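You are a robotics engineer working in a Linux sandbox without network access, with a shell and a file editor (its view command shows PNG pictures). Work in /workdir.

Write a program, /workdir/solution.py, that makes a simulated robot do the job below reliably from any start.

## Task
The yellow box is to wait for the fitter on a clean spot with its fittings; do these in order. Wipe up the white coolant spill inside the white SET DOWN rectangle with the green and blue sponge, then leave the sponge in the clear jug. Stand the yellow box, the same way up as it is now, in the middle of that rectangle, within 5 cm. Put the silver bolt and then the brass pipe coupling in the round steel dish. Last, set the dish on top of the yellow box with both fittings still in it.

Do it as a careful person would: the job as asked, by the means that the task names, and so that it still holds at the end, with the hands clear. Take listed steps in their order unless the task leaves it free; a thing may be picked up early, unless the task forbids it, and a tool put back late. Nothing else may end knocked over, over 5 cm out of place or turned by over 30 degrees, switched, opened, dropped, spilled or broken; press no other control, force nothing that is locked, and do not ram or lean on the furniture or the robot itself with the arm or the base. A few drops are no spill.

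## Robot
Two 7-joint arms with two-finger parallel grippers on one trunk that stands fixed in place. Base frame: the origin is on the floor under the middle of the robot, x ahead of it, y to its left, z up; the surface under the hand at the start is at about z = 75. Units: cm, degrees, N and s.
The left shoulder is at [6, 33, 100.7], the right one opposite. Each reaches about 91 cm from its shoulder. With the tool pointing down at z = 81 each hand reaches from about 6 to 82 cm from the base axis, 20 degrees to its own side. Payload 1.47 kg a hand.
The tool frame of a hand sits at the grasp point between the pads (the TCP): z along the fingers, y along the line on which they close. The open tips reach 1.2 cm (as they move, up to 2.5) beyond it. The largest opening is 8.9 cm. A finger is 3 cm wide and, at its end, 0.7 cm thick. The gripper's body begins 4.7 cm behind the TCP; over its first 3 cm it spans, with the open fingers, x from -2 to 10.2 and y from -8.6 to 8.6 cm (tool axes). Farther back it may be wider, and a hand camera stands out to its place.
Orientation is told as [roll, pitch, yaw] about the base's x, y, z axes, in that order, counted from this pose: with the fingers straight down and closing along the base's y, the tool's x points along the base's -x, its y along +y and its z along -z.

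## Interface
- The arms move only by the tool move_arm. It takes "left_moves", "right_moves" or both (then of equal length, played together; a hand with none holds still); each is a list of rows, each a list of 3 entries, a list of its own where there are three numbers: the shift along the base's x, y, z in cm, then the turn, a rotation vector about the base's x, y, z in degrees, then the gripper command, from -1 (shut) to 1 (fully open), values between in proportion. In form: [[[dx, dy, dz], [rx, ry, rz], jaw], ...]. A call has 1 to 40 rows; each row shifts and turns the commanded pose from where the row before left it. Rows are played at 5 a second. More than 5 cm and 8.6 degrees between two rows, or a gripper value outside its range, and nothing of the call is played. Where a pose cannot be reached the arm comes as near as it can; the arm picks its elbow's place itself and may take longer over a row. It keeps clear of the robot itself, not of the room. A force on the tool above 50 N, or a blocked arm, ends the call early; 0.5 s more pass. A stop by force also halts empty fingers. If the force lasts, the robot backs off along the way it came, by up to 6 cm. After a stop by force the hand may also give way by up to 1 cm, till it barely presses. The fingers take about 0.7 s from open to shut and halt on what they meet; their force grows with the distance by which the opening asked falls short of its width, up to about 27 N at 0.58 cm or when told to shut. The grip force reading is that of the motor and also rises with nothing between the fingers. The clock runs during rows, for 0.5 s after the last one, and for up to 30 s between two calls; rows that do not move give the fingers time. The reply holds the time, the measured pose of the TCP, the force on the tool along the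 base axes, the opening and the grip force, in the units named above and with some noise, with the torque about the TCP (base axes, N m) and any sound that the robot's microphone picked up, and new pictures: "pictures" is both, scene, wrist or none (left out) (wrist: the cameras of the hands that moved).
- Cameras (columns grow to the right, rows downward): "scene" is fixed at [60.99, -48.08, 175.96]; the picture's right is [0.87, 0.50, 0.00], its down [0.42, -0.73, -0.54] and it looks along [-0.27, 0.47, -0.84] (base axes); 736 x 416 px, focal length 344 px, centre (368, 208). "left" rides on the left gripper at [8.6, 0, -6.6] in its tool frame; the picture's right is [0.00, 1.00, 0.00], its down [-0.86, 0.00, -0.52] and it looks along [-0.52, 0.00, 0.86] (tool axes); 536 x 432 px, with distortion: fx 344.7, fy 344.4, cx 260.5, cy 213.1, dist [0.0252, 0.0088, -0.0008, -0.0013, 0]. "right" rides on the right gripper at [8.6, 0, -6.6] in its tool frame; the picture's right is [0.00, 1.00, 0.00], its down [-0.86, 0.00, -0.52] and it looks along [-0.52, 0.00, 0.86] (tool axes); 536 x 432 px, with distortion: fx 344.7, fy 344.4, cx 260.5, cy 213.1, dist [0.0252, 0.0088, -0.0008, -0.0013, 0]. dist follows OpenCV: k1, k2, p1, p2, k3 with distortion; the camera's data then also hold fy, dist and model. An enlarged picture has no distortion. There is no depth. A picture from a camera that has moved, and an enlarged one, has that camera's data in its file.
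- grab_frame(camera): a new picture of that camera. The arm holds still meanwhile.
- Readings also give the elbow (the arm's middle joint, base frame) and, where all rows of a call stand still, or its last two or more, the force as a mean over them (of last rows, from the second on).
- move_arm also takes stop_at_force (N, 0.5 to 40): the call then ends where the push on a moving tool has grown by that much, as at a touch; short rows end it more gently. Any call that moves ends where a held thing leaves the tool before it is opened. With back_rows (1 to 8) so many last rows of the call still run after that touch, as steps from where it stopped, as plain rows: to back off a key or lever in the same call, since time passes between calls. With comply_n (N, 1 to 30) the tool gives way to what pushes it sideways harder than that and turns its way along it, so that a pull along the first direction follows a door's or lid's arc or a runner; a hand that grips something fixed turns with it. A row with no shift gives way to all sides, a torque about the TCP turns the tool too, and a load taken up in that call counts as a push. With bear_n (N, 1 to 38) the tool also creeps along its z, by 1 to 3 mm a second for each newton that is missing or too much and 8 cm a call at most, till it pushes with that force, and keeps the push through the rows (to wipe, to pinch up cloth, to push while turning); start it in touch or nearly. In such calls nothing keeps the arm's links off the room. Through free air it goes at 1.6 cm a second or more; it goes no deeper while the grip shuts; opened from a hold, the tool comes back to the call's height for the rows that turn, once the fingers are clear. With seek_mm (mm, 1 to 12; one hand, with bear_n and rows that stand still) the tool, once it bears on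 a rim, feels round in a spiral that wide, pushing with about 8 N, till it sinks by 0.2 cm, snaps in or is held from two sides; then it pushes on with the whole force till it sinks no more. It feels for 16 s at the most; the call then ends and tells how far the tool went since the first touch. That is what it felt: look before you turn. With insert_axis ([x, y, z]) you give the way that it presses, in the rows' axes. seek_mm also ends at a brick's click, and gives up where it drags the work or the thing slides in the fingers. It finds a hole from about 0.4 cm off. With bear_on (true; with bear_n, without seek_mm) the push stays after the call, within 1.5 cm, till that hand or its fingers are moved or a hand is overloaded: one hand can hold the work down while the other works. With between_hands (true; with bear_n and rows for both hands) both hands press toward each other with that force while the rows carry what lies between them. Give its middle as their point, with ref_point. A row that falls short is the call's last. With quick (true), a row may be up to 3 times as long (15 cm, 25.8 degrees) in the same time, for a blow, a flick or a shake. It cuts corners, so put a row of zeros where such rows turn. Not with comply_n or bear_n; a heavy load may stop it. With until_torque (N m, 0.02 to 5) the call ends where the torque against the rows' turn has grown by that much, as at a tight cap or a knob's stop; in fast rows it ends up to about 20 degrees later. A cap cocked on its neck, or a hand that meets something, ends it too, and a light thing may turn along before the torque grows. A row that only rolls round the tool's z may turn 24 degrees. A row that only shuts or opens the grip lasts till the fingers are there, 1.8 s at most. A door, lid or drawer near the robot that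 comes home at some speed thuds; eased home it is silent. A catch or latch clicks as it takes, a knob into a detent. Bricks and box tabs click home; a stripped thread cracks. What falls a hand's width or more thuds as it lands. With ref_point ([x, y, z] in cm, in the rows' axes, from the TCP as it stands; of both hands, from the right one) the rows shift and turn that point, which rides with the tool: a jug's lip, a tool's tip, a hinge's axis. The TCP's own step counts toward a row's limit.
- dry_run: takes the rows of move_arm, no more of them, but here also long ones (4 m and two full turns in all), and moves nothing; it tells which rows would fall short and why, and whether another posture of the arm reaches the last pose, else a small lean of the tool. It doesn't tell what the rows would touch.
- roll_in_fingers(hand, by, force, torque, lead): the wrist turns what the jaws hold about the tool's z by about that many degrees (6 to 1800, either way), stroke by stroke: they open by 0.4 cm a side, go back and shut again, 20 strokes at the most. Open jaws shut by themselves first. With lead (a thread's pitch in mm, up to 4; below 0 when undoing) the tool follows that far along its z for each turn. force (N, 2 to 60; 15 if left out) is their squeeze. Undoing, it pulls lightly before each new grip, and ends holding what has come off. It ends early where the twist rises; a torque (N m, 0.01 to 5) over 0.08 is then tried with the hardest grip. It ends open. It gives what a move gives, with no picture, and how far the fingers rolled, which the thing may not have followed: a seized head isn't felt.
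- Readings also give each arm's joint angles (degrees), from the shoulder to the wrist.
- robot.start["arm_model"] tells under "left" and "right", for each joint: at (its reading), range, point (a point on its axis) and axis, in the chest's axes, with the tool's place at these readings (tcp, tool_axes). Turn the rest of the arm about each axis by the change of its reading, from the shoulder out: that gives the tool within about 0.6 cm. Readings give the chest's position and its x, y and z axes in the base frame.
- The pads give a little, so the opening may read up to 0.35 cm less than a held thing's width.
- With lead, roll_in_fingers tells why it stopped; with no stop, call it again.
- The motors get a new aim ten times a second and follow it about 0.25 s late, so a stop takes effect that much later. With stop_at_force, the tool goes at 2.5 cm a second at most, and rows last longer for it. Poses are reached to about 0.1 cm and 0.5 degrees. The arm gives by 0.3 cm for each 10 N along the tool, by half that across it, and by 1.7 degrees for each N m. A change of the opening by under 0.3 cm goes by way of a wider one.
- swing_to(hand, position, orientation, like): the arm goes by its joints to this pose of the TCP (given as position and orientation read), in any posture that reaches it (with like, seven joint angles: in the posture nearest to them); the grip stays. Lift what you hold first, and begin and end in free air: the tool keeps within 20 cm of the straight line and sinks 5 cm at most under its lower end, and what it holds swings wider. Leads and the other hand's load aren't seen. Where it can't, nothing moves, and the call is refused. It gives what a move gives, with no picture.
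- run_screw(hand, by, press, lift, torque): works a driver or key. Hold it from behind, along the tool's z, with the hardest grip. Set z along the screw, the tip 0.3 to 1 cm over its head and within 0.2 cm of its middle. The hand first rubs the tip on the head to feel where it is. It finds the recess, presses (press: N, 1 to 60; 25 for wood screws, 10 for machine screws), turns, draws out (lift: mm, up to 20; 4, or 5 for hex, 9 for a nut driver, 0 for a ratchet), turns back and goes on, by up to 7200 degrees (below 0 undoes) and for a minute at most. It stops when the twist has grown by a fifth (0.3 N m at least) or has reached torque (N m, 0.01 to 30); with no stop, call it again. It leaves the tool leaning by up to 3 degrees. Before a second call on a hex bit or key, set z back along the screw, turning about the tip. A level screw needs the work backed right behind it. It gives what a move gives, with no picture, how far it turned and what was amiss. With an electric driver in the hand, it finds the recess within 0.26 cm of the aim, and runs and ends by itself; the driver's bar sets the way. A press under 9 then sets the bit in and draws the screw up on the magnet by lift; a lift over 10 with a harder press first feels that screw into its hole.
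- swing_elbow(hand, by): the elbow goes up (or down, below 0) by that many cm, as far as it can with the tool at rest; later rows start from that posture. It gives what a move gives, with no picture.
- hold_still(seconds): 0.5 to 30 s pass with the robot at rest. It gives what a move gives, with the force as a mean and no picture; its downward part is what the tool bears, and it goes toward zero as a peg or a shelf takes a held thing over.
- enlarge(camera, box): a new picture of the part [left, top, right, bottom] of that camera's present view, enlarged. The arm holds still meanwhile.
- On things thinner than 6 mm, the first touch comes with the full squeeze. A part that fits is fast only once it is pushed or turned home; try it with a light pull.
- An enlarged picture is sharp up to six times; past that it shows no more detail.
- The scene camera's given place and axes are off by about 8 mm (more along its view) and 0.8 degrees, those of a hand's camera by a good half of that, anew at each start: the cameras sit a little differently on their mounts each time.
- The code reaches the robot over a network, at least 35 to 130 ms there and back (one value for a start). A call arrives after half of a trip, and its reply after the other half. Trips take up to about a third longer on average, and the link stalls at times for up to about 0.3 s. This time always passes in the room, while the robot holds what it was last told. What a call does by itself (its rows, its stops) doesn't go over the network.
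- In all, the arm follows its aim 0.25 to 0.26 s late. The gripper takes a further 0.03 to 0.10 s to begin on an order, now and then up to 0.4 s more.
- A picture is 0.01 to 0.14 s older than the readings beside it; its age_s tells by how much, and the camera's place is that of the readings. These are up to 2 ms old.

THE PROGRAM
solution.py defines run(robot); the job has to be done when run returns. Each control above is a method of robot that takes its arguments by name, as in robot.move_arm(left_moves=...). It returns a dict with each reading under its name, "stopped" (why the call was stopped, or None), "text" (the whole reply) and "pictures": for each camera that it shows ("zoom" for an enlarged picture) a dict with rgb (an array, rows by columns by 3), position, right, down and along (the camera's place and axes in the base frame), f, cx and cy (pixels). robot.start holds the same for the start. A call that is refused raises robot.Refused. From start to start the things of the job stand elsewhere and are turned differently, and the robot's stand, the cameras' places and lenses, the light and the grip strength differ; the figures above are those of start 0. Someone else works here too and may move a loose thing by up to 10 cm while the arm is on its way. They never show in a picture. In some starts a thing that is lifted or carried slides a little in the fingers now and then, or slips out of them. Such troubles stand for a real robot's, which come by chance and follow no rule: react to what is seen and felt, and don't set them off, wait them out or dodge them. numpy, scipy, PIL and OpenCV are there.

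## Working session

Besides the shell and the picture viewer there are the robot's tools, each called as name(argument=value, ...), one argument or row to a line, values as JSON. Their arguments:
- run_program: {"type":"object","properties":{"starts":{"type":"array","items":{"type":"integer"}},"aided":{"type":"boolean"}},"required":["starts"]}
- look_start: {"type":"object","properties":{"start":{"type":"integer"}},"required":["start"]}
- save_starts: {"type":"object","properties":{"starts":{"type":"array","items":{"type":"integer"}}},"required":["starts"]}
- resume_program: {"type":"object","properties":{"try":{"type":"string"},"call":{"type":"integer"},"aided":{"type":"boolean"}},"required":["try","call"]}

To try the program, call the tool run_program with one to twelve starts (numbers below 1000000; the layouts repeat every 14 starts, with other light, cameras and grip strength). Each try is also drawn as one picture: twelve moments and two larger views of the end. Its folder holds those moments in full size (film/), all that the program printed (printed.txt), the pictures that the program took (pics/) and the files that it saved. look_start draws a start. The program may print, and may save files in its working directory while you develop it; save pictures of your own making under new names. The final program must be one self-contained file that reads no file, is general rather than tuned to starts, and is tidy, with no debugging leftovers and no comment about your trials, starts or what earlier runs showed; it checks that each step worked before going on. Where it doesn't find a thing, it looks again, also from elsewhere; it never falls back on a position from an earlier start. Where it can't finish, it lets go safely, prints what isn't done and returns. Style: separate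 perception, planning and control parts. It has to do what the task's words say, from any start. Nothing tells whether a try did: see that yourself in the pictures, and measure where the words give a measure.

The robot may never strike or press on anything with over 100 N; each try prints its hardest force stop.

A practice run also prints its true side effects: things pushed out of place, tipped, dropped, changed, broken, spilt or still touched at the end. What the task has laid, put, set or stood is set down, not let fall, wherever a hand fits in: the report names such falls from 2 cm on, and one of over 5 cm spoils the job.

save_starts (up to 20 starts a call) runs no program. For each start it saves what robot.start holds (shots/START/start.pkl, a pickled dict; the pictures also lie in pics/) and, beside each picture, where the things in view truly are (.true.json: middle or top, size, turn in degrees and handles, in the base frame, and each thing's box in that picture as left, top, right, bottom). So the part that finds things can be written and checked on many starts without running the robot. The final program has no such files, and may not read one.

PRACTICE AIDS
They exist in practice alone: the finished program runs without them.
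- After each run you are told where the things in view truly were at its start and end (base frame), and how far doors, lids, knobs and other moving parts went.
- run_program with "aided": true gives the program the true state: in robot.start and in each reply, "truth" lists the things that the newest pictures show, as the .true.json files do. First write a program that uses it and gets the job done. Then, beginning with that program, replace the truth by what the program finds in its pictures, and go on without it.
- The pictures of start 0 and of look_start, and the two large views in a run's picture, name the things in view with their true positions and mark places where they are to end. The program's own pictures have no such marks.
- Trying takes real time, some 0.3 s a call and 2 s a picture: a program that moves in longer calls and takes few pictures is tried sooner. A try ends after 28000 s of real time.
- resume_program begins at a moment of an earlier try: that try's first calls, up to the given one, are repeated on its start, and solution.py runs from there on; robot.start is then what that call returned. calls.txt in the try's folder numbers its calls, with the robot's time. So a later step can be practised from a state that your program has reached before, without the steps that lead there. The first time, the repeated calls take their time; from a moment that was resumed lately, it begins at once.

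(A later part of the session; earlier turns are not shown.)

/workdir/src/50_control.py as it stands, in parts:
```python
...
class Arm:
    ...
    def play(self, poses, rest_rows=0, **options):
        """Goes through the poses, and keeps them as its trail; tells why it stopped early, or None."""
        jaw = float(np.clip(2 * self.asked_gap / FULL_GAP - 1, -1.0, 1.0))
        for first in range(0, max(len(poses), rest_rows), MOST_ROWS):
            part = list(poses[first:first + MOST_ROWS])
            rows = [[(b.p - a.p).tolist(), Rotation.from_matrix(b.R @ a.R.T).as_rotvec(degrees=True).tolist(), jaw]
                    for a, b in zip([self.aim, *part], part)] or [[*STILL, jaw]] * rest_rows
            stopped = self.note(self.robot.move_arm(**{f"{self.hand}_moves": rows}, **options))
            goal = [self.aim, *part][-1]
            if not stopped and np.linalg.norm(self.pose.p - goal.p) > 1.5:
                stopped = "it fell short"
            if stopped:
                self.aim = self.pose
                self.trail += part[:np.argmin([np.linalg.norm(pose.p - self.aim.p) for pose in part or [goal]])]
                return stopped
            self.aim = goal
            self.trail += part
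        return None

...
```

View /workdir/runs/009_start3/film.png

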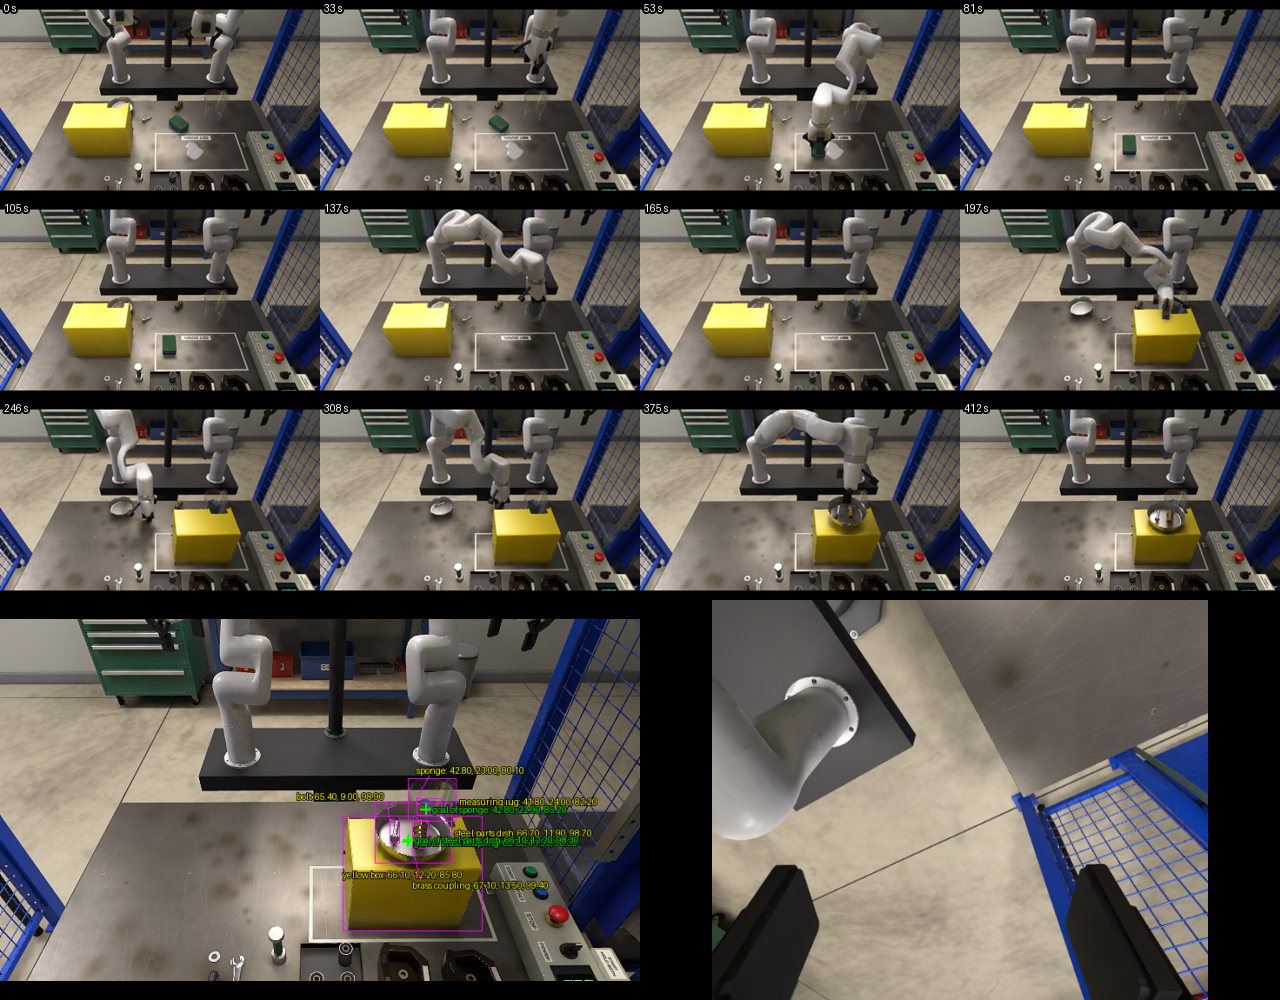

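```bash
cd /workdir; grep -v "grab_frame\|swing_to" runs/009_start3/trace.txt | sed 's/move_arm //; s/_moves//; s/stopped in row//; s/the force on the tool changed by as much as was asked/TOUCH/' | cut -c1-250
```

```text
   # box [(0.88, [61.9, -32.9]), (0.0, None)]
   # sponge [(0.97, [50.3, 3.7]), (0.0, None)]
   # dish [(0.63, [38.3, -28.3]), (0.16, [49.0, -32.9])]
   # jug [(0.41, [42.8, 22.9]), (0.0, None)]
   # in jug 0.0
   # coupling [(0.8, [35.7, 4.7]), (0.0, [30.3, -36.3])]
   # bolt [(0.66, [45.9, -13.4]), (0.09, [39.1, -33.0])]
   # spill 1460 0.7854612376351506
   # undone ['spill', 'sponge', 'box', 'bolt', 'coupling', 'dish']
   # errand spill left [50.3  3.7 78.4] [  33.   26.    0.  114.   -0.   39. -105.]
18 t39.3 {'left': 4} l p[50.4,3.68,88.27] o[0.1,0.0,41.9] F[-1.2,0.3,-0.2] T[-0.01,0.0,0.04] gap8.88 g0.0 q[31,17,2,110,-1,53,-104]
      TRUTH steel bush [81.2, -1.3, 77.9] -> [87.5, -1.3, 77.9] yaw 180.0 tilt 0
      TRUTH iron casting [88.5, 24.2, 79.9] -> [87.5, 10.2, 79.9] yaw 176.0 tilt 0
      TRUTH steel bush [87.5, -1.3, 77.9] -> [87.4, -7.3, 77.9] yaw 180.0 tilt 0
      TRUTH iron casting [87.5, 10.2, 79.9] -> [88.5, 24.2, 79.9] yaw -174.0 tilt 0
      TRUTH steel bush [87.4, -7.3, 77.9] -> [81.2, -1.3, 77.9] yaw 180.0 tilt 0
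      TRUTH steel bush [81.2, -1.3, 77.9] -> [87.5, -1.3, 77.9] yaw 180.0 tilt 0
      TRUTH iron casting [88.5, 24.2, 79.9] -> [87.5, 10.2, 79.9] yaw 176.0 tilt 0
      TRUTH steel bush [87.5, -1.3, 77.9] -> [87.4, -7.3, 77.9] yaw 180.0 tilt 0
      TRUTH iron casting [87.5, 10.2, 79.9] -> [88.5, 24.2, 79.9] yaw -174.0 tilt 0
   # again sponge 1.0 (array([ 0.03, -0.12,  0.  ]), 0)
20 t40.3 {'left': 1} l p[50.42,3.59,88.3] o[0.0,0.0,41.9] F[0.4,0.2,-0.1] T[-0.02,0.02,-0.02] gap8.88 g0.0 q[31,17,2,110,-1,53,-104]
      TRUTH steel bush [87.4, -7.3, 77.9] -> [81.2, -1.3, 77.9] yaw 180.0 tilt 0
      TRUTH steel bush [81.2, -1.3, 77.9] -> [87.5, -1.3, 77.9] yaw 180.0 tilt 0
      TRUTH iron casting [88.5, 24.2, 79.9] -> [87.5, 10.2, 79.9] yaw 176.0 tilt 0
      TRUTH steel bush [87.5, -1.3, 77.9] -> [87.4, -7.3, 77.9] yaw 180.0 tilt 0
      TRUTH iron casting [87.5, 10.2, 79.9] -> [88.5, 24.2, 79.9] yaw -174.0 tilt 0
21 t41.5 {'left': 3} l p[50.42,3.6,88.3] o[0.0,0.0,42.0] F[0.3,0.8,-0.5] T[0.0,-0.04,0.04] gap8.88 g0.1 q[31,17,2,110,-1,53,-104]
      TRUTH steel bush [87.4, -7.3, 77.9] -> [81.2, -1.3, 77.9] yaw 180.0 tilt 0
      TRUTH steel bush [81.2, -1.3, 77.9] -> [87.5, -1.3, 77.9] yaw 180.0 tilt 0
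      TRUTH iron casting [88.5, 24.2, 79.9] -> [87.5, 10.2, 79.9] yaw 176.0 tilt 0
      TRUTH steel bush [87.5, -1.3, 77.9] -> [87.4, -7.3, 77.9] yaw 180.0 tilt 0
      TRUTH iron casting [87.5, 10.2, 79.9] -> [88.5, 24.2, 79.9] yaw -174.0 tilt 0
22 t47.5 {'left': 26, 'stop_at_force': 5.0} l p[50.4,3.62,78.42] o[0.0,0.0,41.9] F[1.1,-0.8,-0.4] T[0.04,0.03,-0.01] gap8.88 g0.1 q[31,27,3,114,-2,40,-103]
      TRUTH steel bush [87.4, -7.3, 77.9] -> [81.2, -1.3, 77.9] yaw 180.0 tilt 0
      TRUTH steel bush [81.2, -1.3, 77.9] -> [87.5, -1.3, 77.9] yaw 180.0 tilt 0
      TRUTH iron casting [88.5, 24.2, 79.9] -> [87.5, 10.2, 79.9] yaw 176.0 tilt 0
      TRUTH steel bush [87.5, -1.3, 77.9] -> [87.4, -7.3, 77.9] yaw 180.0 tilt 0
      TRUTH iron casting [87.5, 10.2, 79.9] -> [88.5, 24.2, 79.9] yaw -174.0 tilt 0
23 t49.3 {'left': 4} l p[50.45,3.57,78.66] o[-0.2,0.0,41.9] F[1.3,-0.4,3.1] T[0.01,-0.03,0.0] gap4.77 g6.8 q[31,26,3,114,-2,40,-103]
      TRUTH steel bush [87.4, -7.3, 77.9] -> [81.2, -1.3, 77.9] yaw 180.0 tilt 0
      TRUTH steel bush [81.2, -1.3, 77.9] -> [87.5, -1.3, 77.9] yaw 180.0 tilt 0
      TRUTH iron casting [88.5, 24.2, 79.9] -> [87.5, 10.2, 79.9] yaw 176.0 tilt 0
      TRUTH steel bush [87.5, -1.3, 77.9] -> [87.4, -7.3, 77.9] yaw 180.0 tilt 0
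      TRUTH iron casting [87.5, 10.2, 79.9] -> [88.5, 24.2, 79.9] yaw -174.0 tilt 0
24 t50.5 {'left': 3} l p[50.31,3.59,81.41] o[0.0,0.0,41.9] F[0.0,-0.6,-0.3] T[-0.03,0.01,0.02] gap4.78 g5.0 q[31,23,3,113,-2,44,-103]
      TRUTH sponge [50.4, 3.6, 76.6] -> [50.3, 3.6, 79.0] yaw None tilt None
      TRUTH steel bush [87.4, -7.3, 77.9] -> [81.2, -1.3, 77.9] yaw 180.0 tilt 0
      TRUTH steel bush [81.2, -1.3, 77.9] -> [87.5, -1.3, 77.9] yaw 180.0 tilt 0
      TRUTH iron casting [88.5, 24.2, 79.9] -> [87.5, 10.2, 79.9] yaw 176.0 tilt 0
      TRUTH steel bush [87.5, -1.3, 77.9] -> [87.4, -7.3, 77.9] yaw 180.0 tilt 0
      TRUTH iron casting [87.5, 10.2, 79.9] -> [88.5, 24.2, 79.9] yaw -174.0 tilt 0
25 t52.7 {'left': 6} l p[66.15,1.96,80.54] o[-0.1,-0.3,0.2] F[-0.5,-0.2,-0.6] T[-0.05,-0.04,0.0] gap4.78 g5.4 q[22,52,8,67,-7,61,-149]
      TRUTH sponge [50.3, 3.6, 79.0] -> [66.2, 2.0, 78.2] yaw None tilt None
      TRUTH steel bush [87.4, -7.3, 77.9] -> [81.2, -1.3, 77.9] yaw 180.0 tilt 0
      TRUTH steel bush [81.2, -1.3, 77.9] -> [87.5, -1.3, 77.9] yaw 180.0 tilt 0
      TRUTH iron casting [88.5, 24.2, 79.9] -> [87.5, 10.2, 79.9] yaw 176.0 tilt 0
      TRUTH steel bush [87.5, -1.3, 77.9] -> [87.4, -7.3, 77.9] yaw 180.0 tilt 0
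      TRUTH iron casting [87.5, 10.2, 79.9] -> [88.5, 24.2, 79.9] yaw -174.0 tilt 0
26 t55.0 {'left': 13, 'stop_at_force': 5.0} l p[66.1,1.81,78.72] o[-0.1,-0.3,0.2] F[-1.0,1.0,3.6] T[-0.02,-0.03,-0.04] gap4.78 g6.1 q[22,53,8,68,-8,59,-149] STOP  8 (left hand): TOUCH; the commanded pose now lies on the row's line, as far along as th
      TRUTH sponge [66.2, 2.0, 78.2] -> [66.1, 1.8, 76.6] yaw None tilt None
      TRUTH steel bush [87.4, -7.3, 77.9] -> [81.2, -1.3, 77.9] yaw 180.0 tilt 0
      TRUTH steel bush [81.2, -1.3, 77.9] -> [87.5, -1.3, 77.9] yaw 180.0 tilt 0
      TRUTH iron casting [88.5, 24.2, 79.9] -> [87.5, 10.2, 79.9] yaw 176.0 tilt 0
      TRUTH steel bush [87.5, -1.3, 77.9] -> [87.4, -7.3, 77.9] yaw 180.0 tilt 0
      TRUTH iron casting [87.5, 10.2, 79.9] -> [88.5, 24.2, 79.9] yaw -174.0 tilt 0
27 t63.6 {'left': 40} l p[68.83,13.0,78.62] o[-0.2,0.3,-0.1] F[0.0,-0.9,4.2] T[-0.04,-0.01,0.04] gap4.78 g7.0 q[12,50,9,74,-8,57,-159]
      TRUTH sponge [66.1, 1.8, 76.6] -> [68.8, 12.9, 76.6] yaw None tilt None
      TRUTH steel bush [87.4, -7.3, 77.9] -> [81.2, -1.3, 77.9] yaw 180.0 tilt 0
      TRUTH iron casting [88.5, 24.2, 79.9] -> [87.5, 10.2, 79.9] yaw 176.0 tilt 0
      TRUTH iron casting [87.5, 10.2, 79.9] -> [88.5, 24.2, 79.9] yaw -174.0 tilt 0
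      TRUTH steel bush [81.2, -1.3, 77.9] -> [87.5, -1.3, 77.9] yaw 180.0 tilt 0
      TRUTH steel bush [87.5, -1.3, 77.9] -> [87.4, -7.3, 77.9] yaw 180.0 tilt 0
28 t68.2 {'left': 19} l p[65.86,2.15,78.55] o[0.3,0.3,0.1] F[0.1,2.1,3.5] T[0.07,-0.01,0.0] gap4.84 g7.1 q[22,53,9,68,-8,60,-148]
      TRUTH sponge [68.8, 12.9, 76.6] -> [65.9, 2.3, 76.6] yaw None tilt None
      TRUTH steel bush [87.4, -7.3, 77.9] -> [81.2, -1.3, 77.9] yaw 180.0 tilt 0
      TRUTH steel bush [81.2, -1.3, 77.9] -> [87.5, -1.3, 77.9] yaw 180.0 tilt 0
      TRUTH iron casting [88.5, 24.2, 79.9] -> [87.5, 10.2, 79.9] yaw 176.0 tilt 0
      TRUTH steel bush [87.5, -1.3, 77.9] -> [87.4, -7.3, 77.9] yaw 180.0 tilt 0
      TRUTH iron casting [87.5, 10.2, 79.9] -> [88.5, 24.2, 79.9] yaw -174.0 tilt 0
29 t69.2 {'left': 1} l p[65.8,1.89,81.24] o[0.0,0.4,0.0] F[-0.1,-0.2,0.1] T[0.01,-0.01,0.02] gap4.74 g5.5 q[22,51,10,67,-8,63,-149]
      TRUTH sponge [65.9, 2.3, 76.6] -> [65.8, 1.9, 78.9] yaw None tilt None
      TRUTH steel bush [87.4, -7.3, 77.9] -> [81.2, -1.3, 77.9] yaw 180.0 tilt 0
      TRUTH steel bush [81.2, -1.3, 77.9] -> [87.5, -1.3, 77.9] yaw 180.0 tilt 0
      TRUTH iron casting [88.5, 24.2, 79.9] -> [87.5, 10.2, 79.9] yaw 176.0 tilt 0
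      TRUTH steel bush [87.5, -1.3, 77.9] -> [87.4, -7.3, 77.9] yaw 180.0 tilt 0
      TRUTH iron casting [87.5, 10.2, 79.9] -> [88.5, 24.2, 79.9] yaw -174.0 tilt 0
30 t70.2 {'left': 2} l p[63.82,-1.97,81.14] o[0.2,0.5,0.0] F[-0.5,0.7,-0.1] T[0.0,-0.03,0.0] gap4.74 g5.5 q[25,52,10,66,-9,63,-145]
      TRUTH sponge [65.8, 1.9, 78.9] -> [63.8, -1.9, 78.8] yaw None tilt None
      TRUTH steel bush [87.4, -7.3, 77.9] -> [81.2, -1.3, 77.9] yaw 180.0 tilt 0
      TRUTH steel bush [81.2, -1.3, 77.9] -> [87.5, -1.3, 77.9] yaw 180.0 tilt 0
      TRUTH steel bush [87.5, -1.3, 77.9] -> [87.4, -7.3, 77.9] yaw 180.0 tilt 0
      TRUTH iron casting [88.5, 24.2, 79.9] -> [87.5, 10.2, 79.9] yaw 176.0 tilt 0
      TRUTH iron casting [87.5, 10.2, 79.9] -> [88.5, 24.2, 79.9] yaw -174.0 tilt 0
31 t72.8 {'left': 15, 'stop_at_force': 3.5} l p[63.93,-2.0,78.83] o[0.0,0.4,0.0] F[-0.6,0.5,1.2] T[0.0,0.01,-0.02] gap4.79 g6.7 q[25,54,10,66,-9,61,-145] STOP  10 (left hand): TOUCH; the commanded pose now lies on the row's line, as far along as the 
      TRUTH sponge [63.8, -1.9, 78.8] -> [63.9, -2.0, 76.7] yaw None tilt None
      TRUTH steel bush [87.4, -7.3, 77.9] -> [81.2, -1.3, 77.9] yaw 180.0 tilt 0
      TRUTH steel bush [81.2, -1.3, 77.9] -> [87.5, -1.3, 77.9] yaw 180.0 tilt 0
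      TRUTH steel bush [87.5, -1.3, 77.9] -> [87.4, -7.3, 77.9] yaw 180.0 tilt 0
      TRUTH iron casting [88.5, 24.2, 79.9] -> [87.5, 10.2, 79.9] yaw 176.0 tilt 0
      TRUTH iron casting [87.5, 10.2, 79.9] -> [88.5, 24.2, 79.9] yaw -174.0 tilt 0
32 t74.6 {'left': 4} l p[63.83,-1.98,78.75] o[0.0,0.4,0.0] F[0.0,0.6,0.8] T[-0.02,0.05,0.0] gap8.59 g0.1 q[25,54,10,67,-9,61,-144]
      TRUTH steel bush [87.4, -7.3, 77.9] -> [81.2, -1.3, 77.9] yaw 180.0 tilt 0
      TRUTH steel bush [81.2, -1.3, 77.9] -> [87.5, -1.3, 77.9] yaw 180.0 tilt 0
      TRUTH steel bush [87.5, -1.3, 77.9] -> [87.4, -7.3, 77.9] yaw 180.0 tilt 0
      TRUTH iron casting [88.5, 24.2, 79.9] -> [87.5, 10.2, 79.9] yaw 176.0 tilt 0
      TRUTH iron casting [87.5, 10.2, 79.9] -> [88.5, 24.2, 79.9] yaw -174.0 tilt 0
33 t77.0 {'left': 8} l p[56.26,2.68,106.03] o[0.0,-0.1,0.0] F[0.7,0.3,0.8] T[-0.02,-0.02,-0.02] gap8.59 g0.0 q[21,24,15,71,-6,86,-146]
      TRUTH steel bush [87.4, -7.3, 77.9] -> [81.2, -1.3, 77.9] yaw 180.0 tilt 0
      TRUTH steel bush [81.2, -1.3, 77.9] -> [87.5, -1.3, 77.9] yaw 180.0 tilt 0
      TRUTH iron casting [88.5, 24.2, 79.9] -> [87.5, 10.2, 79.9] yaw 176.0 tilt 0
      TRUTH steel bush [87.5, -1.3, 77.9] -> [87.4, -7.3, 77.9] yaw 180.0 tilt 0
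34 t78.2 {'left': 3} l p[56.28,2.66,105.95] o[0.1,0.1,0.0] F[-0.4,-0.2,-0.1] T[0.0,0.0,0.02] gap8.89 g0.0 q[21,24,15,71,-6,86,-146]
      TRUTH steel bush [87.4, -7.3, 77.9] -> [81.2, -1.3, 77.9] yaw 180.0 tilt 0
      TRUTH steel bush [81.2, -1.3, 77.9] -> [87.5, -1.3, 77.9] yaw 180.0 tilt 0
      TRUTH steel bush [87.5, -1.3, 77.9] -> [87.4, -7.3, 77.9] yaw 180.0 tilt 0
   # box [(0.92, [61.9, -32.8]), (0.0, None)]
   # sponge [(0.94, [63.8, -1.9]), (0.0, None)]
   # dish [(0.62, [38.3, -28.2]), (0.16, [48.8, -30.9])]
   # jug [(0.4, [42.7, 22.9]), (0.0, None)]
   # in jug 0.0
   # coupling [(0.8, [35.8, 4.7]), (0.0, [30.2, -36.3])]
   # bolt [(0.65, [45.9, -13.3]), (0.13, [39.3, -33.7])]
   # spill 0 0.6289394985047159
   # undone ['sponge', 'box', 'bolt', 'coupling', 'dish']
   # errand sponge right [59.2 -1.9 77.8] [  41.   35.   -2.  117. -124.   43.  155.]
      TRUTH steel bush [87.4, -7.3, 77.9] -> [81.2, -1.3, 77.9] yaw 180.0 tilt 0
      TRUTH steel bush [81.2, -1.3, 77.9] -> [87.5, -1.3, 77.9] yaw 180.0 tilt 0
      TRUTH steel bush [87.5, -1.3, 77.9] -> [87.4, -7.3, 77.9] yaw 180.0 tilt 0
48 t111.1 {'right': 5} r p[54.61,-1.93,85.05] o[0.1,62.9,179.5] F[0.3,-0.5,-0.8] T[0.0,-0.01,-0.02] gap8.89 g0.0 q[41,20,2,127,-116,43,146]
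      TRUTH steel bush [87.4, -7.3, 77.9] -> [81.2, -1.3, 77.9] yaw 180.0 tilt 0
      TRUTH steel bush [81.2, -1.3, 77.9] -> [87.5, -1.3, 77.9] yaw 180.0 tilt 0
      TRUTH steel bush [87.5, -1.3, 77.9] -> [87.4, -7.3, 77.9] yaw 180.0 tilt 0
      TRUTH iron casting [87.5, 10.2, 79.9] -> [88.5, 24.2, 79.9] yaw -174.0 tilt 0
      TRUTH steel bush [87.4, -7.3, 77.9] -> [81.2, -1.3, 77.9] yaw 180.0 tilt 0
      TRUTH steel bush [81.2, -1.3, 77.9] -> [87.5, -1.3, 77.9] yaw 180.0 tilt 0
      TRUTH steel bush [87.5, -1.3, 77.9] -> [87.4, -7.3, 77.9] yaw 180.0 tilt 0
      TRUTH iron casting [88.5, 24.2, 79.9] -> [87.5, 10.2, 79.9] yaw 176.0 tilt 0
      TRUTH steel bush [87.4, -7.3, 77.9] -> [93.8, -7.3, 77.9] yaw 180.0 tilt 0
   # again sponge 1.0 (array([-0.04, -0.02,  0.  ]), 0)
50 t112.1 {'right': 1} r p[54.6,-2.0,85.04] o[0.3,62.8,-179.8] F[0.7,-0.6,-0.2] T[-0.01,-0.02,0.0] gap8.89 g0.1 q[41,20,2,127,-117,43,146]
      TRUTH steel bush [93.8, -7.3, 77.9] -> [81.2, -1.3, 77.9] yaw 180.0 tilt 0
      TRUTH steel bush [81.2, -1.3, 77.9] -> [87.5, -1.3, 77.9] yaw 180.0 tilt 0
      TRUTH steel bush [87.5, -1.3, 77.9] -> [87.4, -7.3, 77.9] yaw 180.0 tilt 0
      TRUTH steel bush [87.4, -7.3, 77.9] -> [93.8, -7.3, 77.9] yaw 180.0 tilt 0
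51 t113.3 {'right': 3} r p[54.59,-1.99,85.03] o[0.3,62.8,-179.9] F[0.1,-0.2,0.6] T[0.04,0.03,0.0] gap8.89 g0.2 q[41,20,2,127,-117,43,146]
      TRUTH steel bush [93.8, -7.3, 77.9] -> [81.2, -1.3, 77.9] yaw 180.0 tilt 0
      TRUTH steel bush [81.2, -1.3, 77.9] -> [87.5, -1.3, 77.9] yaw 180.0 tilt 0
      TRUTH steel bush [87.5, -1.3, 77.9] -> [87.4, -7.3, 77.9] yaw 180.0 tilt 0
      TRUTH steel bush [87.4, -7.3, 77.9] -> [93.8, -7.3, 77.9] yaw 180.0 tilt 0
52 t118.7 {'right': 24, 'stop_at_force': 5.0} r p[59.11,-1.98,77.81] o[0.3,62.8,-179.8] F[0.3,0.9,0.0] T[0.01,0.02,0.0] gap8.89 g0.1 q[39,35,0,117,-125,43,154]
      TRUTH steel bush [93.8, -7.3, 77.9] -> [81.2, -1.3, 77.9] yaw 180.0 tilt 0
      TRUTH steel bush [81.2, -1.3, 77.9] -> [87.5, -1.3, 77.9] yaw 180.0 tilt 0
      TRUTH steel bush [87.5, -1.3, 77.9] -> [87.4, -7.3, 77.9] yaw 180.0 tilt 0
      TRUTH steel bush [87.4, -7.3, 77.9] -> [93.8, -7.3, 77.9] yaw 180.0 tilt 0
53 t120.8 {'right': 5} r p[59.06,-1.95,77.85] o[0.3,62.9,-179.9] F[-0.2,0.3,2.6] T[0.0,-0.04,-0.02] gap3.53 g6.1 q[39,35,0,117,-125,43,154]
      TRUTH sponge [63.8, -2.0, 76.6] -> [64.3, -2.0, 76.6] yaw None tilt None
      TRUTH steel bush [93.8, -7.3, 77.9] -> [81.2, -1.3, 77.9] yaw 180.0 tilt 0
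      TRUTH steel bush [81.2, -1.3, 77.9] -> [87.5, -1.3, 77.9] yaw 180.0 tilt 0
      TRUTH steel bush [87.5, -1.3, 77.9] -> [87.4, -7.3, 77.9] yaw 180.0 tilt 0
      TRUTH steel bush [87.4, -7.3, 77.9] -> [93.8, -7.3, 77.9] yaw 180.0 tilt 0
54 t122.0 {'right': 3} r p[59.11,-1.96,80.79] o[0.4,62.7,-179.8] F[-0.3,-0.1,-0.1] T[0.0,0.0,-0.01] gap3.53 g6.4 q[39,31,0,118,-122,41,150]
      TRUTH sponge [64.3, -2.0, 76.6] -> [64.4, -2.0, 79.1] yaw None tilt None
      TRUTH steel bush [93.8, -7.3, 77.9] -> [81.2, -1.3, 77.9] yaw 180.0 tilt 0
      TRUTH steel bush [81.2, -1.3, 77.9] -> [87.5, -1.3, 77.9] yaw 180.0 tilt 0
      TRUTH steel bush [87.5, -1.3, 77.9] -> [87.4, -7.3, 77.9] yaw 180.0 tilt 0
      TRUTH steel bush [87.4, -7.3, 77.9] -> [93.8, -7.3, 77.9] yaw 180.0 tilt 0
55 t127.7 {'right': 21} r p[42.59,23.36,101.31] o[-0.2,-14.8,120.0] F[0.1,-0.3,-0.6] T[0.01,-0.01,-0.01] gap3.53 g5.7 q[44,38,15,59,4,77,114]
      TRUTH sponge [64.4, -2.0, 79.1] -> [42.4, 23.7, 95.7] yaw None tilt None
   # again jug 0.26 (array([0.05, 0.2 , 0.  ]), -134)
57 t129.7 {'right': 1} r p[42.61,23.56,101.22] o[-0.2,-14.8,120.0] F[0.5,-1.1,0.6] T[-0.01,-0.01,0.01] gap3.53 g4.9 q[44,39,15,58,4,77,115]
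58 t137.3 {'right': 35, 'stop_at_force': 3.0} r p[42.49,23.59,86.82] o[-0.2,-14.8,120.0] F[0.2,-0.3,-0.2] T[0.01,-0.02,0.01] gap3.53 g5.4 q[43,42,14,77,5,56,111]
      TRUTH sponge [42.4, 23.9, 95.6] -> [42.3, 23.9, 81.2] yaw None tilt None
< truncated lines 175-213 >
...yaw -174.0 tilt 0
      TRUTH steel bush [81.2, -1.3, 77.9] -> [87.5, -1.3, 77.9] yaw 180.0 tilt 0
      TRUTH steel bush [87.5, -1.3, 77.9] -> [87.4, -7.3, 77.9] yaw 180.0 tilt 0
84 t197.2 {'right': 13, 'stop_at_force': 8.0} r p[63.53,12.81,96.46] o[90.6,0.0,-99.7] F[-0.1,0.9,-5.1] T[0.0,0.27,0.0] gap0.2 g24.5 q[44,45,14,88,-115,77,42] STOP  11 (right hand): TOUCH; the commanded pose now lies on the row's line, as far along a
      TRUTH yellow box [66.0, 12.1, 87.7] -> [66.1, 12.2, 85.8] yaw 1.0 tilt 0
      TRUTH steel bush [87.4, -7.3, 77.9] -> [81.2, -1.3, 77.9] yaw 180.0 tilt 0
      TRUTH iron casting [88.5, 24.2, 79.9] -> [87.5, 10.2, 79.9] yaw 176.0 tilt 0
      TRUTH iron casting [87.5, 10.2, 79.9] -> [88.5, 24.2, 79.9] yaw -174.0 tilt 0
      TRUTH steel bush [81.2, -1.3, 77.9] -> [87.5, -1.3, 77.9] yaw 180.0 tilt 0
      TRUTH steel bush [87.5, -1.3, 77.9] -> [87.4, -7.3, 77.9] yaw 180.0 tilt 0
85 t199.0 {'right': 3} r p[63.53,12.81,96.47] o[90.7,0.0,-99.7] F[0.5,0.0,-0.1] T[0.01,-0.01,-0.01] gap1.98 g0.1 q[44,45,14,88,-115,77,42]
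      TRUTH steel bush [87.4, -7.3, 77.9] -> [81.2, -1.3, 77.9] yaw 180.0 tilt 0
      TRUTH iron casting [88.5, 24.2, 79.9] -> [87.5, 10.2, 79.9] yaw 176.0 tilt 0
      TRUTH iron casting [87.5, 10.2, 79.9] -> [88.5, 24.2, 79.9] yaw -174.0 tilt 0
      TRUTH steel bush [81.2, -1.3, 77.9] -> [87.5, -1.3, 77.9] yaw 180.0 tilt 0
      TRUTH steel bush [87.5, -1.3, 77.9] -> [87.4, -7.3, 77.9] yaw 180.0 tilt 0
86 t202.0 {'right': 8} r p[54.56,14.29,111.99] o[89.3,-0.1,-99.9] F[0.4,-0.3,0.4] T[0.03,0.03,0.0] gap1.98 g0.1 q[48,25,18,94,-103,80,28]
87 t205.0 {'right': 5} r p[54.57,14.18,112.07] o[89.3,-0.1,-99.9] F[-0.1,-0.2,-1.0] T[0.02,-0.05,0.0] gap8.9 g0.1 q[48,25,18,95,-103,80,28]
   # box [(0.87, [66.1, 12.2]), (0.0, None)]
   # sponge [(0.86, [42.8, 23.0]), (0.0, None)]
   # dish [(0.62, [38.3, -28.3]), (0.18, [53.5, 18.8])]
   # jug [(0.32, [42.8, 22.9]), (0.0, None)]
   # in jug 1.0
   # coupling [(0.84, [35.9, 4.7]), (-0.0, [30.2, -36.3])]
   # bolt [(0.63, [45.9, -13.3]), (0.12, [41.5, -32.8])]
   # undone ['bolt', 'coupling', 'dish']
   # errand bolt right [ 45.9 -13.3  77.6] [ 26.  15.  -0. 134.  -0.  31.  80.]
101 t237.6 {'right': 5} r p[45.97,-13.16,87.68] o[0.0,0.0,125.9] F[0.0,-0.8,0.2] T[-0.01,0.03,-0.01] gap8.9 g0.0 q[23,2,3,130,0,48,81]
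      TRUTH steel bush [87.4, -7.3, 77.9] -> [81.2, -1.3, 77.9] yaw 180.0 tilt 0
      TRUTH steel bush [81.2, -1.3, 77.9] -> [87.4, -7.3, 77.9] yaw 180.0 tilt 0
      TRUTH steel bush [87.4, -7.3, 77.9] -> [87.5, -1.3, 77.9] yaw 180.0 tilt 0
      TRUTH steel bush [87.5, -1.3, 77.9] -> [81.2, -1.3, 77.9] yaw 180.0 tilt 0
      TRUTH steel bush [81.2, -1.3, 77.9] -> [87.4, -7.3, 77.9] yaw 180.0 tilt 0
      TRUTH steel bush [87.4, -7.3, 77.9] -> [87.5, -1.3, 77.9] yaw 180.0 tilt 0
   # again bolt 0.77 (array([ 0.09, -0.09,  0.  ]), -1)
103 t239.4 {'right': 1} r p[46.05,-13.28,87.62] o[-0.1,0.0,125.1] F[0.2,-0.4,1.4] T[0.01,-0.02,-0.01] gap3.53 g0.1 q[23,2,3,130,0,47,81]
      TRUTH steel bush [87.5, -1.3, 77.9] -> [81.2, -1.3, 77.9] yaw 180.0 tilt 0
      TRUTH steel bush [81.2, -1.3, 77.9] -> [87.4, -7.3, 77.9] yaw 180.0 tilt 0
      TRUTH steel bush [87.4, -7.3, 77.9] -> [87.5, -1.3, 77.9] yaw 180.0 tilt 0
104 t240.6 {'right': 3} r p[46.05,-13.28,87.62] o[-0.1,0.0,125.1] F[0.2,-0.7,-0.4] T[-0.06,0.02,0.0] gap3.53 g0.0 q[23,2,3,130,0,47,81]
      TRUTH steel bush [87.5, -1.3, 77.9] -> [81.2, -1.3, 77.9] yaw 180.0 tilt 0
      TRUTH steel bush [81.2, -1.3, 77.9] -> [87.4, -7.3, 77.9] yaw 180.0 tilt 0
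      TRUTH steel bush [87.4, -7.3, 77.9] -> [87.5, -1.3, 77.9] yaw 180.0 tilt 0
105 t246.4 {'right': 26, 'stop_at_force': 5.0} r p[45.99,-13.44,77.68] o[-0.1,0.0,125.1] F[-0.4,0.2,-0.3] T[0.02,0.01,0.0] gap3.53 g0.1 q[23,15,3,134,-2,31,82]
      TRUTH steel bush [87.5, -1.3, 77.9] -> [81.2, -1.3, 77.9] yaw 180.0 tilt 0
      TRUTH steel bush [81.2, -1.3, 77.9] -> [87.4, -7.3, 77.9] yaw 180.0 tilt 0
      TRUTH steel bush [87.4, -7.3, 77.9] -> [87.5, -1.3, 77.9] yaw 180.0 tilt 0
106 t248.2 {'right': 4} r p[45.99,-13.44,77.68] o[-0.1,0.0,125.1] F[-0.3,1.1,0.6] T[0.03,0.0,-0.02] gap0.96 g28.1 q[23,15,3,134,-1,31,82]
      TRUTH steel bush [87.5, -1.3, 77.9] -> [81.2, -1.3, 77.9] yaw 180.0 tilt 0
      TRUTH steel bush [81.2, -1.3, 77.9] -> [87.4, -7.3, 77.9] yaw 180.0 tilt 0
      TRUTH steel bush [87.4, -7.3, 77.9] -> [87.5, -1.3, 77.9] yaw 180.0 tilt 0
107 t249.5 {'right': 3} r p[46.0,-13.43,80.78] o[-0.1,0.0,125.1] F[0.5,0.1,-0.6] T[0.01,0.03,0.0] gap0.96 g28.5 q[23,10,3,134,-1,36,82]
      TRUTH bolt [45.9, -13.3, 75.9] -> [46.0, -13.3, 79.0] yaw 124.0 tilt 0
      TRUTH steel bush [87.5, -1.3, 77.9] -> [81.2, -1.3, 77.9] yaw 180.0 tilt 0
      TRUTH steel bush [81.2, -1.3, 77.9] -> [87.4, -7.3, 77.9] yaw 180.0 tilt 0
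      TRUTH steel bush [87.4, -7.3, 77.9] -> [87.5, -1.3, 77.9] yaw 180.0 tilt 0
108 t252.5 {'right': 8} r p[35.81,-29.95,84.35] o[-0.1,0.0,125.1] F[-0.1,-0.4,-0.7] T[0.01,0.0,0.02] gap0.96 g28.1 q[15,-22,-10,161,-5,41,65]
      TRUTH bolt [46.0, -13.3, 79.0] -> [35.8, -29.8, 82.5] yaw 124.0 tilt 0
   # again dish 0.48 (array([-0.05,  0.28,  0.  ]), 0)
110 t254.4 {'right': 1} r p[35.75,-29.77,84.32] o[-0.1,0.0,125.1] F[-0.4,0.5,-1.3] T[-0.02,-0.01,-0.02] gap0.96 g27.9 q[15,-22,-9,161,-5,41,65]
111 t257.6 {'right': 22, 'stop_at_force': 3.5} r p[35.55,-29.84,79.08] o[-0.1,0.0,125.1] F[0.0,0.3,0.6] T[0.01,0.01,0.0] gap0.96 g27.5 q[15,-12,-10,164,-4,28,64] STOP  13 (right hand): TOUCH; the commanded pose now lies on the row's line, as far alon
      TRUTH bolt [35.7, -29.6, 82.5] -> [35.5, -29.7, 77.3] yaw 124.0 tilt 1
112 t259.0 {'right': 3} r p[35.55,-29.84,79.08] o[0.0,0.0,125.1] F[0.4,-0.2,0.0] T[0.04,-0.03,0.02] gap2.24 g0.0 q[15,-12,-10,164,-4,28,64]
113 t261.3 {'right': 8} r p[35.65,-29.8,106.04] o[-0.2,0.1,124.6] F[0.4,0.1,0.1] T[0.01,0.06,-0.01] gap2.24 g0.0 q[14,-36,-6,133,-4,82,66]
114 t263.5 {'right': 5} r p[35.62,-29.79,106.01] o[-0.1,0.0,124.6] F[-0.5,-0.7,-0.3] T[0.04,-0.02,0.03] gap8.88 g0.0 q[14,-36,-6,133,-4,82,66]
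   # box [(0.87, [66.0, 12.2]), (0.0, None)]
   # sponge [(0.86, [42.6, 23.0]), (0.0, None)]
   # dish [(0.63, [38.3, -28.3]), (0.18, [53.5, 13.8])]
   # jug [(0.33, [42.7, 23.0]), (0.0, None)]
   # in jug 1.0
   # coupling [(0.84, [35.7, 4.8]), (0.0, [30.3, -36.3])]
   # bolt [(0.21, [58.4, 40.6]), (0.66, [35.3, -29.6])]
   # undone ['coupling', 'dish']
   # errand coupling right [35.7  4.8 77.7] [ 52.  20.  -0. 126.  -0.  34.  88.]
128 t296.9 {'right': 5} r p[35.73,4.75,87.64] o[0.0,0.0,143.3] F[-0.7,-0.5,-0.2] T[0.01,0.0,0.03] gap8.88 g0.2 q[50,8,2,122,0,49,89]
   # again coupling 0.85 (array([-0.33,  0.37,  0.  ]), -1)
130 t298.7 {'right': 1} r p[35.41,5.14,87.6] o[-0.1,0.0,142.8] F[0.7,0.4,-0.3] T[-0.02,0.01,-0.01] gap5.25 g0.0 q[50,9,2,122,0,49,90]
131 t299.9 {'right': 3} r p[35.4,5.14,87.6] o[-0.1,0.0,142.8] F[0.3,0.2,0.6] T[-0.02,-0.01,0.0] gap5.25 g0.1 q[50,9,2,122,0,49,90]
132 t305.9 {'right': 26, 'stop_at_force': 5.0} r p[35.43,5.21,77.7] o[-0.1,0.0,142.8] F[0.4,0.6,1.0] T[-0.02,-0.03,-0.01] gap5.25 g0.1 q[50,20,2,126,-2,34,91]
133 t307.9 {'right': 5} r p[35.43,5.21,77.71] o[-0.1,0.0,142.8] F[0.4,0.3,-0.5] T[0.01,-0.02,0.04] gap3.08 g27.9 q[50,20,2,126,-2,34,91]
134 t309.2 {'right': 3} r p[35.43,5.15,80.64] o[-0.1,0.0,142.8] F[-0.4,-0.1,-1.2] T[0.02,-0.02,0.0] gap3.08 g27.7 q[50,16,3,125,-1,38,90]
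      TRUTH brass coupling [35.7, 5.0, 76.4] -> [35.7, 5.0, 79.3] yaw 143.0 tilt 0
135 t312.4 {'right': 9} r p[39.74,-26.83,84.16] o[0.1,0.0,127.6] F[0.2,-0.2,-0.5] T[0.03,-0.03,0.0] gap3.08 g27.6 q[26,-12,-16,153,-5,40,67]
      TRUTH brass coupling [35.7, 5.0, 79.3] -> [39.9, -27.1, 82.8] yaw 128.0 tilt 0
   # again dish 0.46 (array([-0.2 ,  0.15,  0.  ]), 0)
137 t314.2 {'right': 1} r p[39.52,-26.9,84.32] o[0.1,0.0,127.6] F[0.0,-0.4,-1.7] T[0.01,-0.04,0.02] gap3.08 g27.7 q[26,-13,-16,153,-6,40,67]
138 t317.4 {'right': 22, 'stop_at_force': 3.5} r p[39.5,-27.06,79.11] o[0.1,0.0,127.6] F[0.8,-0.2,0.7] T[0.01,-0.04,0.02] gap3.08 g27.7 q[26,-4,-16,155,-2,28,64] STOP  13 (right hand): TOUCH; the commanded pose now lies on the row's line, as far alon
      TRUTH brass coupling [39.7, -27.1, 83.0] -> [39.7, -27.3, 77.8] yaw 128.0 tilt 0
139 t318.8 {'right': 3} r p[39.5,-27.05,79.11] o[0.1,0.0,127.6] F[0.4,0.1,-0.2] T[-0.02,0.0,0.04] gap3.87 g0.1 q[26,-4,-16,155,-2,28,64]
140 t321.1 {'right': 8} r p[39.43,-27.18,106.18] o[0.0,0.1,127.6] F[1.5,0.7,-1.0] T[0.01,0.0,0.01] gap3.87 g0.1 q[24,-28,-11,127,-5,80,68]
141 t323.1 {'right': 5} r p[39.39,-27.08,106.15] o[0.0,0.1,127.6] F[-0.5,-0.7,-0.3] T[-0.02,0.01,0.02] gap8.88 g0.2 q[24,-28,-11,127,-5,80,68]
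   # box [(0.87, [66.0, 12.2]), (0.0, None)]
   # sponge [(0.85, [42.8, 23.0]), (0.0, None)]
   # dish [(0.62, [38.3, -28.3]), (0.18, [53.6, 18.7])]
   # jug [(0.33, [42.7, 22.9]), (0.0, None)]
   # in jug 1.0
   # coupling [(0.01, [56.9, 23.6]), (0.75, [39.3, -27.4])]
   # bolt [(0.21, [77.4, -7.9]), (0.69, [35.3, -29.7])]
   # undone ['dish']
   # errand dish right [ 33.8 -22.6  78.8] [ 32. -11.  -4. 164. -44.  30.  29.]
155 t355.9 {'right': 5} r p[31.61,-20.22,88.14] o[20.0,-0.3,-141.8] F[0.0,0.3,0.1] T[-0.04,0.01,-0.06] gap8.88 g0.1 q[40,-30,0,161,-26,53,18]
   # again dish 0.59 (array([-0.01, -0.19,  0.  ]), 0)
157 t357.4 {'right': 1} r p[31.64,-20.34,88.17] o[19.9,-0.2,-141.7] F[1.0,0.1,-0.6] T[-0.01,0.0,0.0] gap2.96 g0.1 q[40,-30,0,161,-26,53,17]
158 t358.7 {'right': 3} r p[31.65,-20.33,88.17] o[19.9,-0.2,-141.7] F[-0.6,0.7,0.0] T[-0.02,0.03,-0.02] gap2.96 g0.1 q[40,-30,0,161,-26,53,17]
159 t364.5 {'right': 26, 'stop_at_force': 5.0} r p[33.82,-22.7,78.85] o[19.9,-0.3,-141.7] F[0.5,-0.7,-0.2] T[0.02,-0.02,-0.02] gap2.96 g0.0 q[29,-11,-2,164,-43,30,28]
160 t366.4 {'right': 4} r p[33.85,-22.69,78.88] o[20.0,-0.1,-141.7] F[2.2,0.0,2.0] T[-0.01,-0.02,0.01] gap0.35 g25.8 q[29,-11,-2,164,-43,30,28]
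161 t367.6 {'right': 3} r p[33.78,-22.65,81.75] o[19.5,-0.2,-141.7] F[0.7,-0.5,-3.8] T[0.24,0.18,0.0] gap0.35 g25.7 q[32,-18,-2,164,-36,36,21]
      TRUTH bolt [35.4, -29.6, 77.3] -> [35.4, -29.5, 80.0] yaw 124.0 tilt 2
      TRUTH steel parts dish [38.2, -28.3, 77.1] -> [38.2, -28.2, 79.8] yaw -116.0 tilt 2
      TRUTH brass coupling [39.6, -27.2, 77.8] -> [39.5, -27.1, 80.4] yaw 128.0 tilt 2
162 t369.0 hold_still {'seconds': 0.8} l p[30.02,37.01,124.76] o[0.0,-0.2,120.0] F[-0.3,0.2,1.0] T[0.01,0.02,0.01] gap8.89 g0.2 q[-10,-32,0,98,0,114,-70] r p[33.78,-22.66,81.8] o[19.9,-0.1,-141.7] F[-0.8,-0.9,-4.2] T[0.22,0.22,0.01] gap0.35 g25.8 q[3
163 t374.6 {'right': 24} r p[59.8,13.09,103.45] o[19.8,-0.2,-101.6] F[0.1,0.5,-4.3] T[0.1,0.3,0.0] gap0.35 g25.9 q[45,45,2,46,-18,80,-30]
      TRUTH bolt [35.4, -29.5, 80.1] -> [65.5, 8.9, 101.7] yaw 164.0 tilt 1
      TRUTH steel parts dish [38.2, -28.2, 79.9] -> [66.8, 11.7, 101.5] yaw -76.0 tilt 1
      TRUTH brass coupling [39.6, -27.1, 80.5] -> [67.1, 13.4, 102.1] yaw 168.0 tilt 1
      TRUTH steel bush [87.5, -1.3, 77.9] -> [81.2, -1.3, 77.9] yaw 180.0 tilt 0
      TRUTH iron casting [88.5, 24.2, 79.9] -> [87.5, 10.2, 79.9] yaw 176.0 tilt 0
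      TRUTH iron casting [87.5, 10.2, 79.9] -> [88.5, 24.2, 79.9] yaw -174.0 tilt 0
      TRUTH steel bush [81.2, -1.3, 77.9] -> [87.5, -1.3, 77.9] yaw 180.0 tilt 0
      TRUTH steel bush [87.5, -1.3, 77.9] -> [87.4, -7.3, 77.9] yaw 180.0 tilt 0
164 t376.0 hold_still {'seconds': 0.8} l p[30.03,36.99,124.76] o[0.0,-0.2,120.0] F[0.5,0.3,-0.8] T[-0.02,0.0,0.0] gap8.89 g0.0 q[-10,-32,0,98,0,114,-70] r p[59.78,13.09,103.43] o[19.8,-0.3,-101.6] F[0.0,-0.3,-3.9] T[0.08,0.29,0.03] gap0.35 g25.8 q[45
      TRUTH steel bush [87.4, -7.3, 77.9] -> [81.2, -1.3, 77.9] yaw 180.0 tilt 0
      TRUTH iron casting [88.5, 24.2, 79.9] -> [87.5, 10.2, 79.9] yaw 176.0 tilt 0
      TRUTH iron casting [87.5, 10.2, 79.9] -> [88.5, 24.2, 79.9] yaw -174.0 tilt 0
      TRUTH steel bush [81.2, -1.3, 77.9] -> [87.5, -1.3, 77.9] yaw 180.0 tilt 0
      TRUTH steel bush [87.5, -1.3, 77.9] -> [87.4, -7.3, 77.9] yaw 180.0 tilt 0
      TRUTH steel bush [87.4, -7.3, 77.9] -> [81.2, -1.3, 77.9] yaw 180.0 tilt 0
      TRUTH iron casting [88.5, 24.2, 79.9] -> [87.5, 10.2, 79.9] yaw 176.0 tilt 0
      TRUTH iron casting [87.5, 10.2, 79.9] -> [88.5, 24.2, 79.9] yaw -174.0 tilt 0
      TRUTH steel bush [81.2, -1.3, 77.9] -> [87.5, -1.3, 77.9] yaw 180.0 tilt 0
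      TRUTH steel bush [87.5, -1.3, 77.9] -> [87.4, -7.3, 77.9] yaw 180.0 tilt 0
   # again box 0.76 (array([-1.36, -0.02,  0.  ]), -1)
166 t379.1 {'right': 15, 'stop_at_force': 3.5} r p[59.77,13.27,100.52] o[20.4,-0.1,-101.8] F[0.8,-0.3,-2.5] T[-0.02,0.02,-0.06] gap0.35 g26.4 q[45,43,2,54,-19,73,-28] STOP  11 (right hand): TOUCH; the commanded pose now lies on the row's line, as far
      TRUTH bolt [65.5, 8.9, 101.7] -> [65.4, 9.0, 98.9] yaw 164.0 tilt 0
      TRUTH steel parts dish [66.7, 11.7, 101.5] -> [66.7, 11.9, 98.7] yaw -76.0 tilt 0
      TRUTH brass coupling [67.1, 13.4, 102.1] -> [67.1, 13.5, 99.4] yaw 168.0 tilt 0
      TRUTH steel bush [87.4, -7.3, 77.9] -> [81.2, -1.3, 77.9] yaw 180.0 tilt 0
      TRUTH iron casting [88.5, 24.2, 79.9] -> [87.5, 10.2, 79.9] yaw 176.0 tilt 0
      TRUTH iron casting [87.5, 10.2, 79.9] -> [88.5, 24.2, 79.9] yaw -174.0 tilt 0
      TRUTH steel bush [81.2, -1.3, 77.9] -> [87.5, -1.3, 77.9] yaw 180.0 tilt 0
      TRUTH steel bush [87.5, -1.3, 77.9] -> [87.4, -7.3, 77.9] yaw 180.0 tilt 0
167 t380.6 {'right': 3} r p[59.77,13.28,100.49] o[19.9,-0.2,-101.8] F[0.1,0.1,-0.2] T[-0.01,0.01,0.0] gap2.36 g0.0 q[45,43,2,53,-19,74,-28]
      TRUTH steel bush [87.4, -7.3, 77.9] -> [81.2, -1.3, 77.9] yaw 180.0 tilt 0
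      TRUTH iron casting [88.5, 24.2, 79.9] -> [87.5, 10.2, 79.9] yaw 176.0 tilt 0
      TRUTH iron casting [87.5, 10.2, 79.9] -> [88.5, 24.2, 79.9] yaw -174.0 tilt 0
      TRUTH steel bush [81.2, -1.3, 77.9] -> [87.5, -1.3, 77.9] yaw 180.0 tilt 0
      TRUTH steel bush [87.5, -1.3, 77.9] -> [87.4, -7.3, 77.9] yaw 180.0 tilt 0
168 t382.1 {'right': 4} r p[57.57,13.68,108.02] o[19.6,0.0,-101.7] F[0.3,0.5,-0.3] T[0.01,-0.01,-0.01] gap2.36 g0.2 q[47,47,2,34,-18,89,-31]
      TRUTH steel bush [87.4, -7.3, 77.9] -> [81.2, -1.3, 77.9] yaw 180.0 tilt 0
      TRUTH iron casting [88.5, 24.2, 79.9] -> [87.5, 10.2, 79.9] yaw 176.0 tilt 0
      TRUTH iron casting [87.5, 10.2, 79.9] -> [88.5, 24.2, 79.9] yaw -174.0 tilt 0
169 t384.3 {'right': 5} r p[57.55,13.69,108.04] o[19.6,0.0,-101.7] F[0.1,-0.1,1.1] T[-0.05,0.0,0.0] gap8.88 g0.0 q[47,47,2,34,-18,89,-31]
      TRUTH iron casting [88.5, 24.2, 79.9] -> [87.5, 10.2, 79.9] yaw 176.0 tilt 0
      TRUTH iron casting [87.5, 10.2, 79.9] -> [88.5, 24.2, 79.9] yaw -174.0 tilt 0
   # box [(0.69, [66.1, 12.2]), (0.0, None)]
   # sponge [(0.86, [42.7, 23.0]), (0.0, None)]
   # dish [(0.22, [73.6, 30.0]), (0.5, [67.1, 11.5])]
   # jug [(0.32, [42.8, 22.9]), (0.0, None)]
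   # in jug 1.0
   # coupling [(0.0, [56.9, 23.6]), (0.84, [67.3, 13.3])]
   # bolt [(0.22, [57.8, 25.4]), (0.66, [65.5, 8.3])]
   # undone []
   # PRINT The job is done.
```

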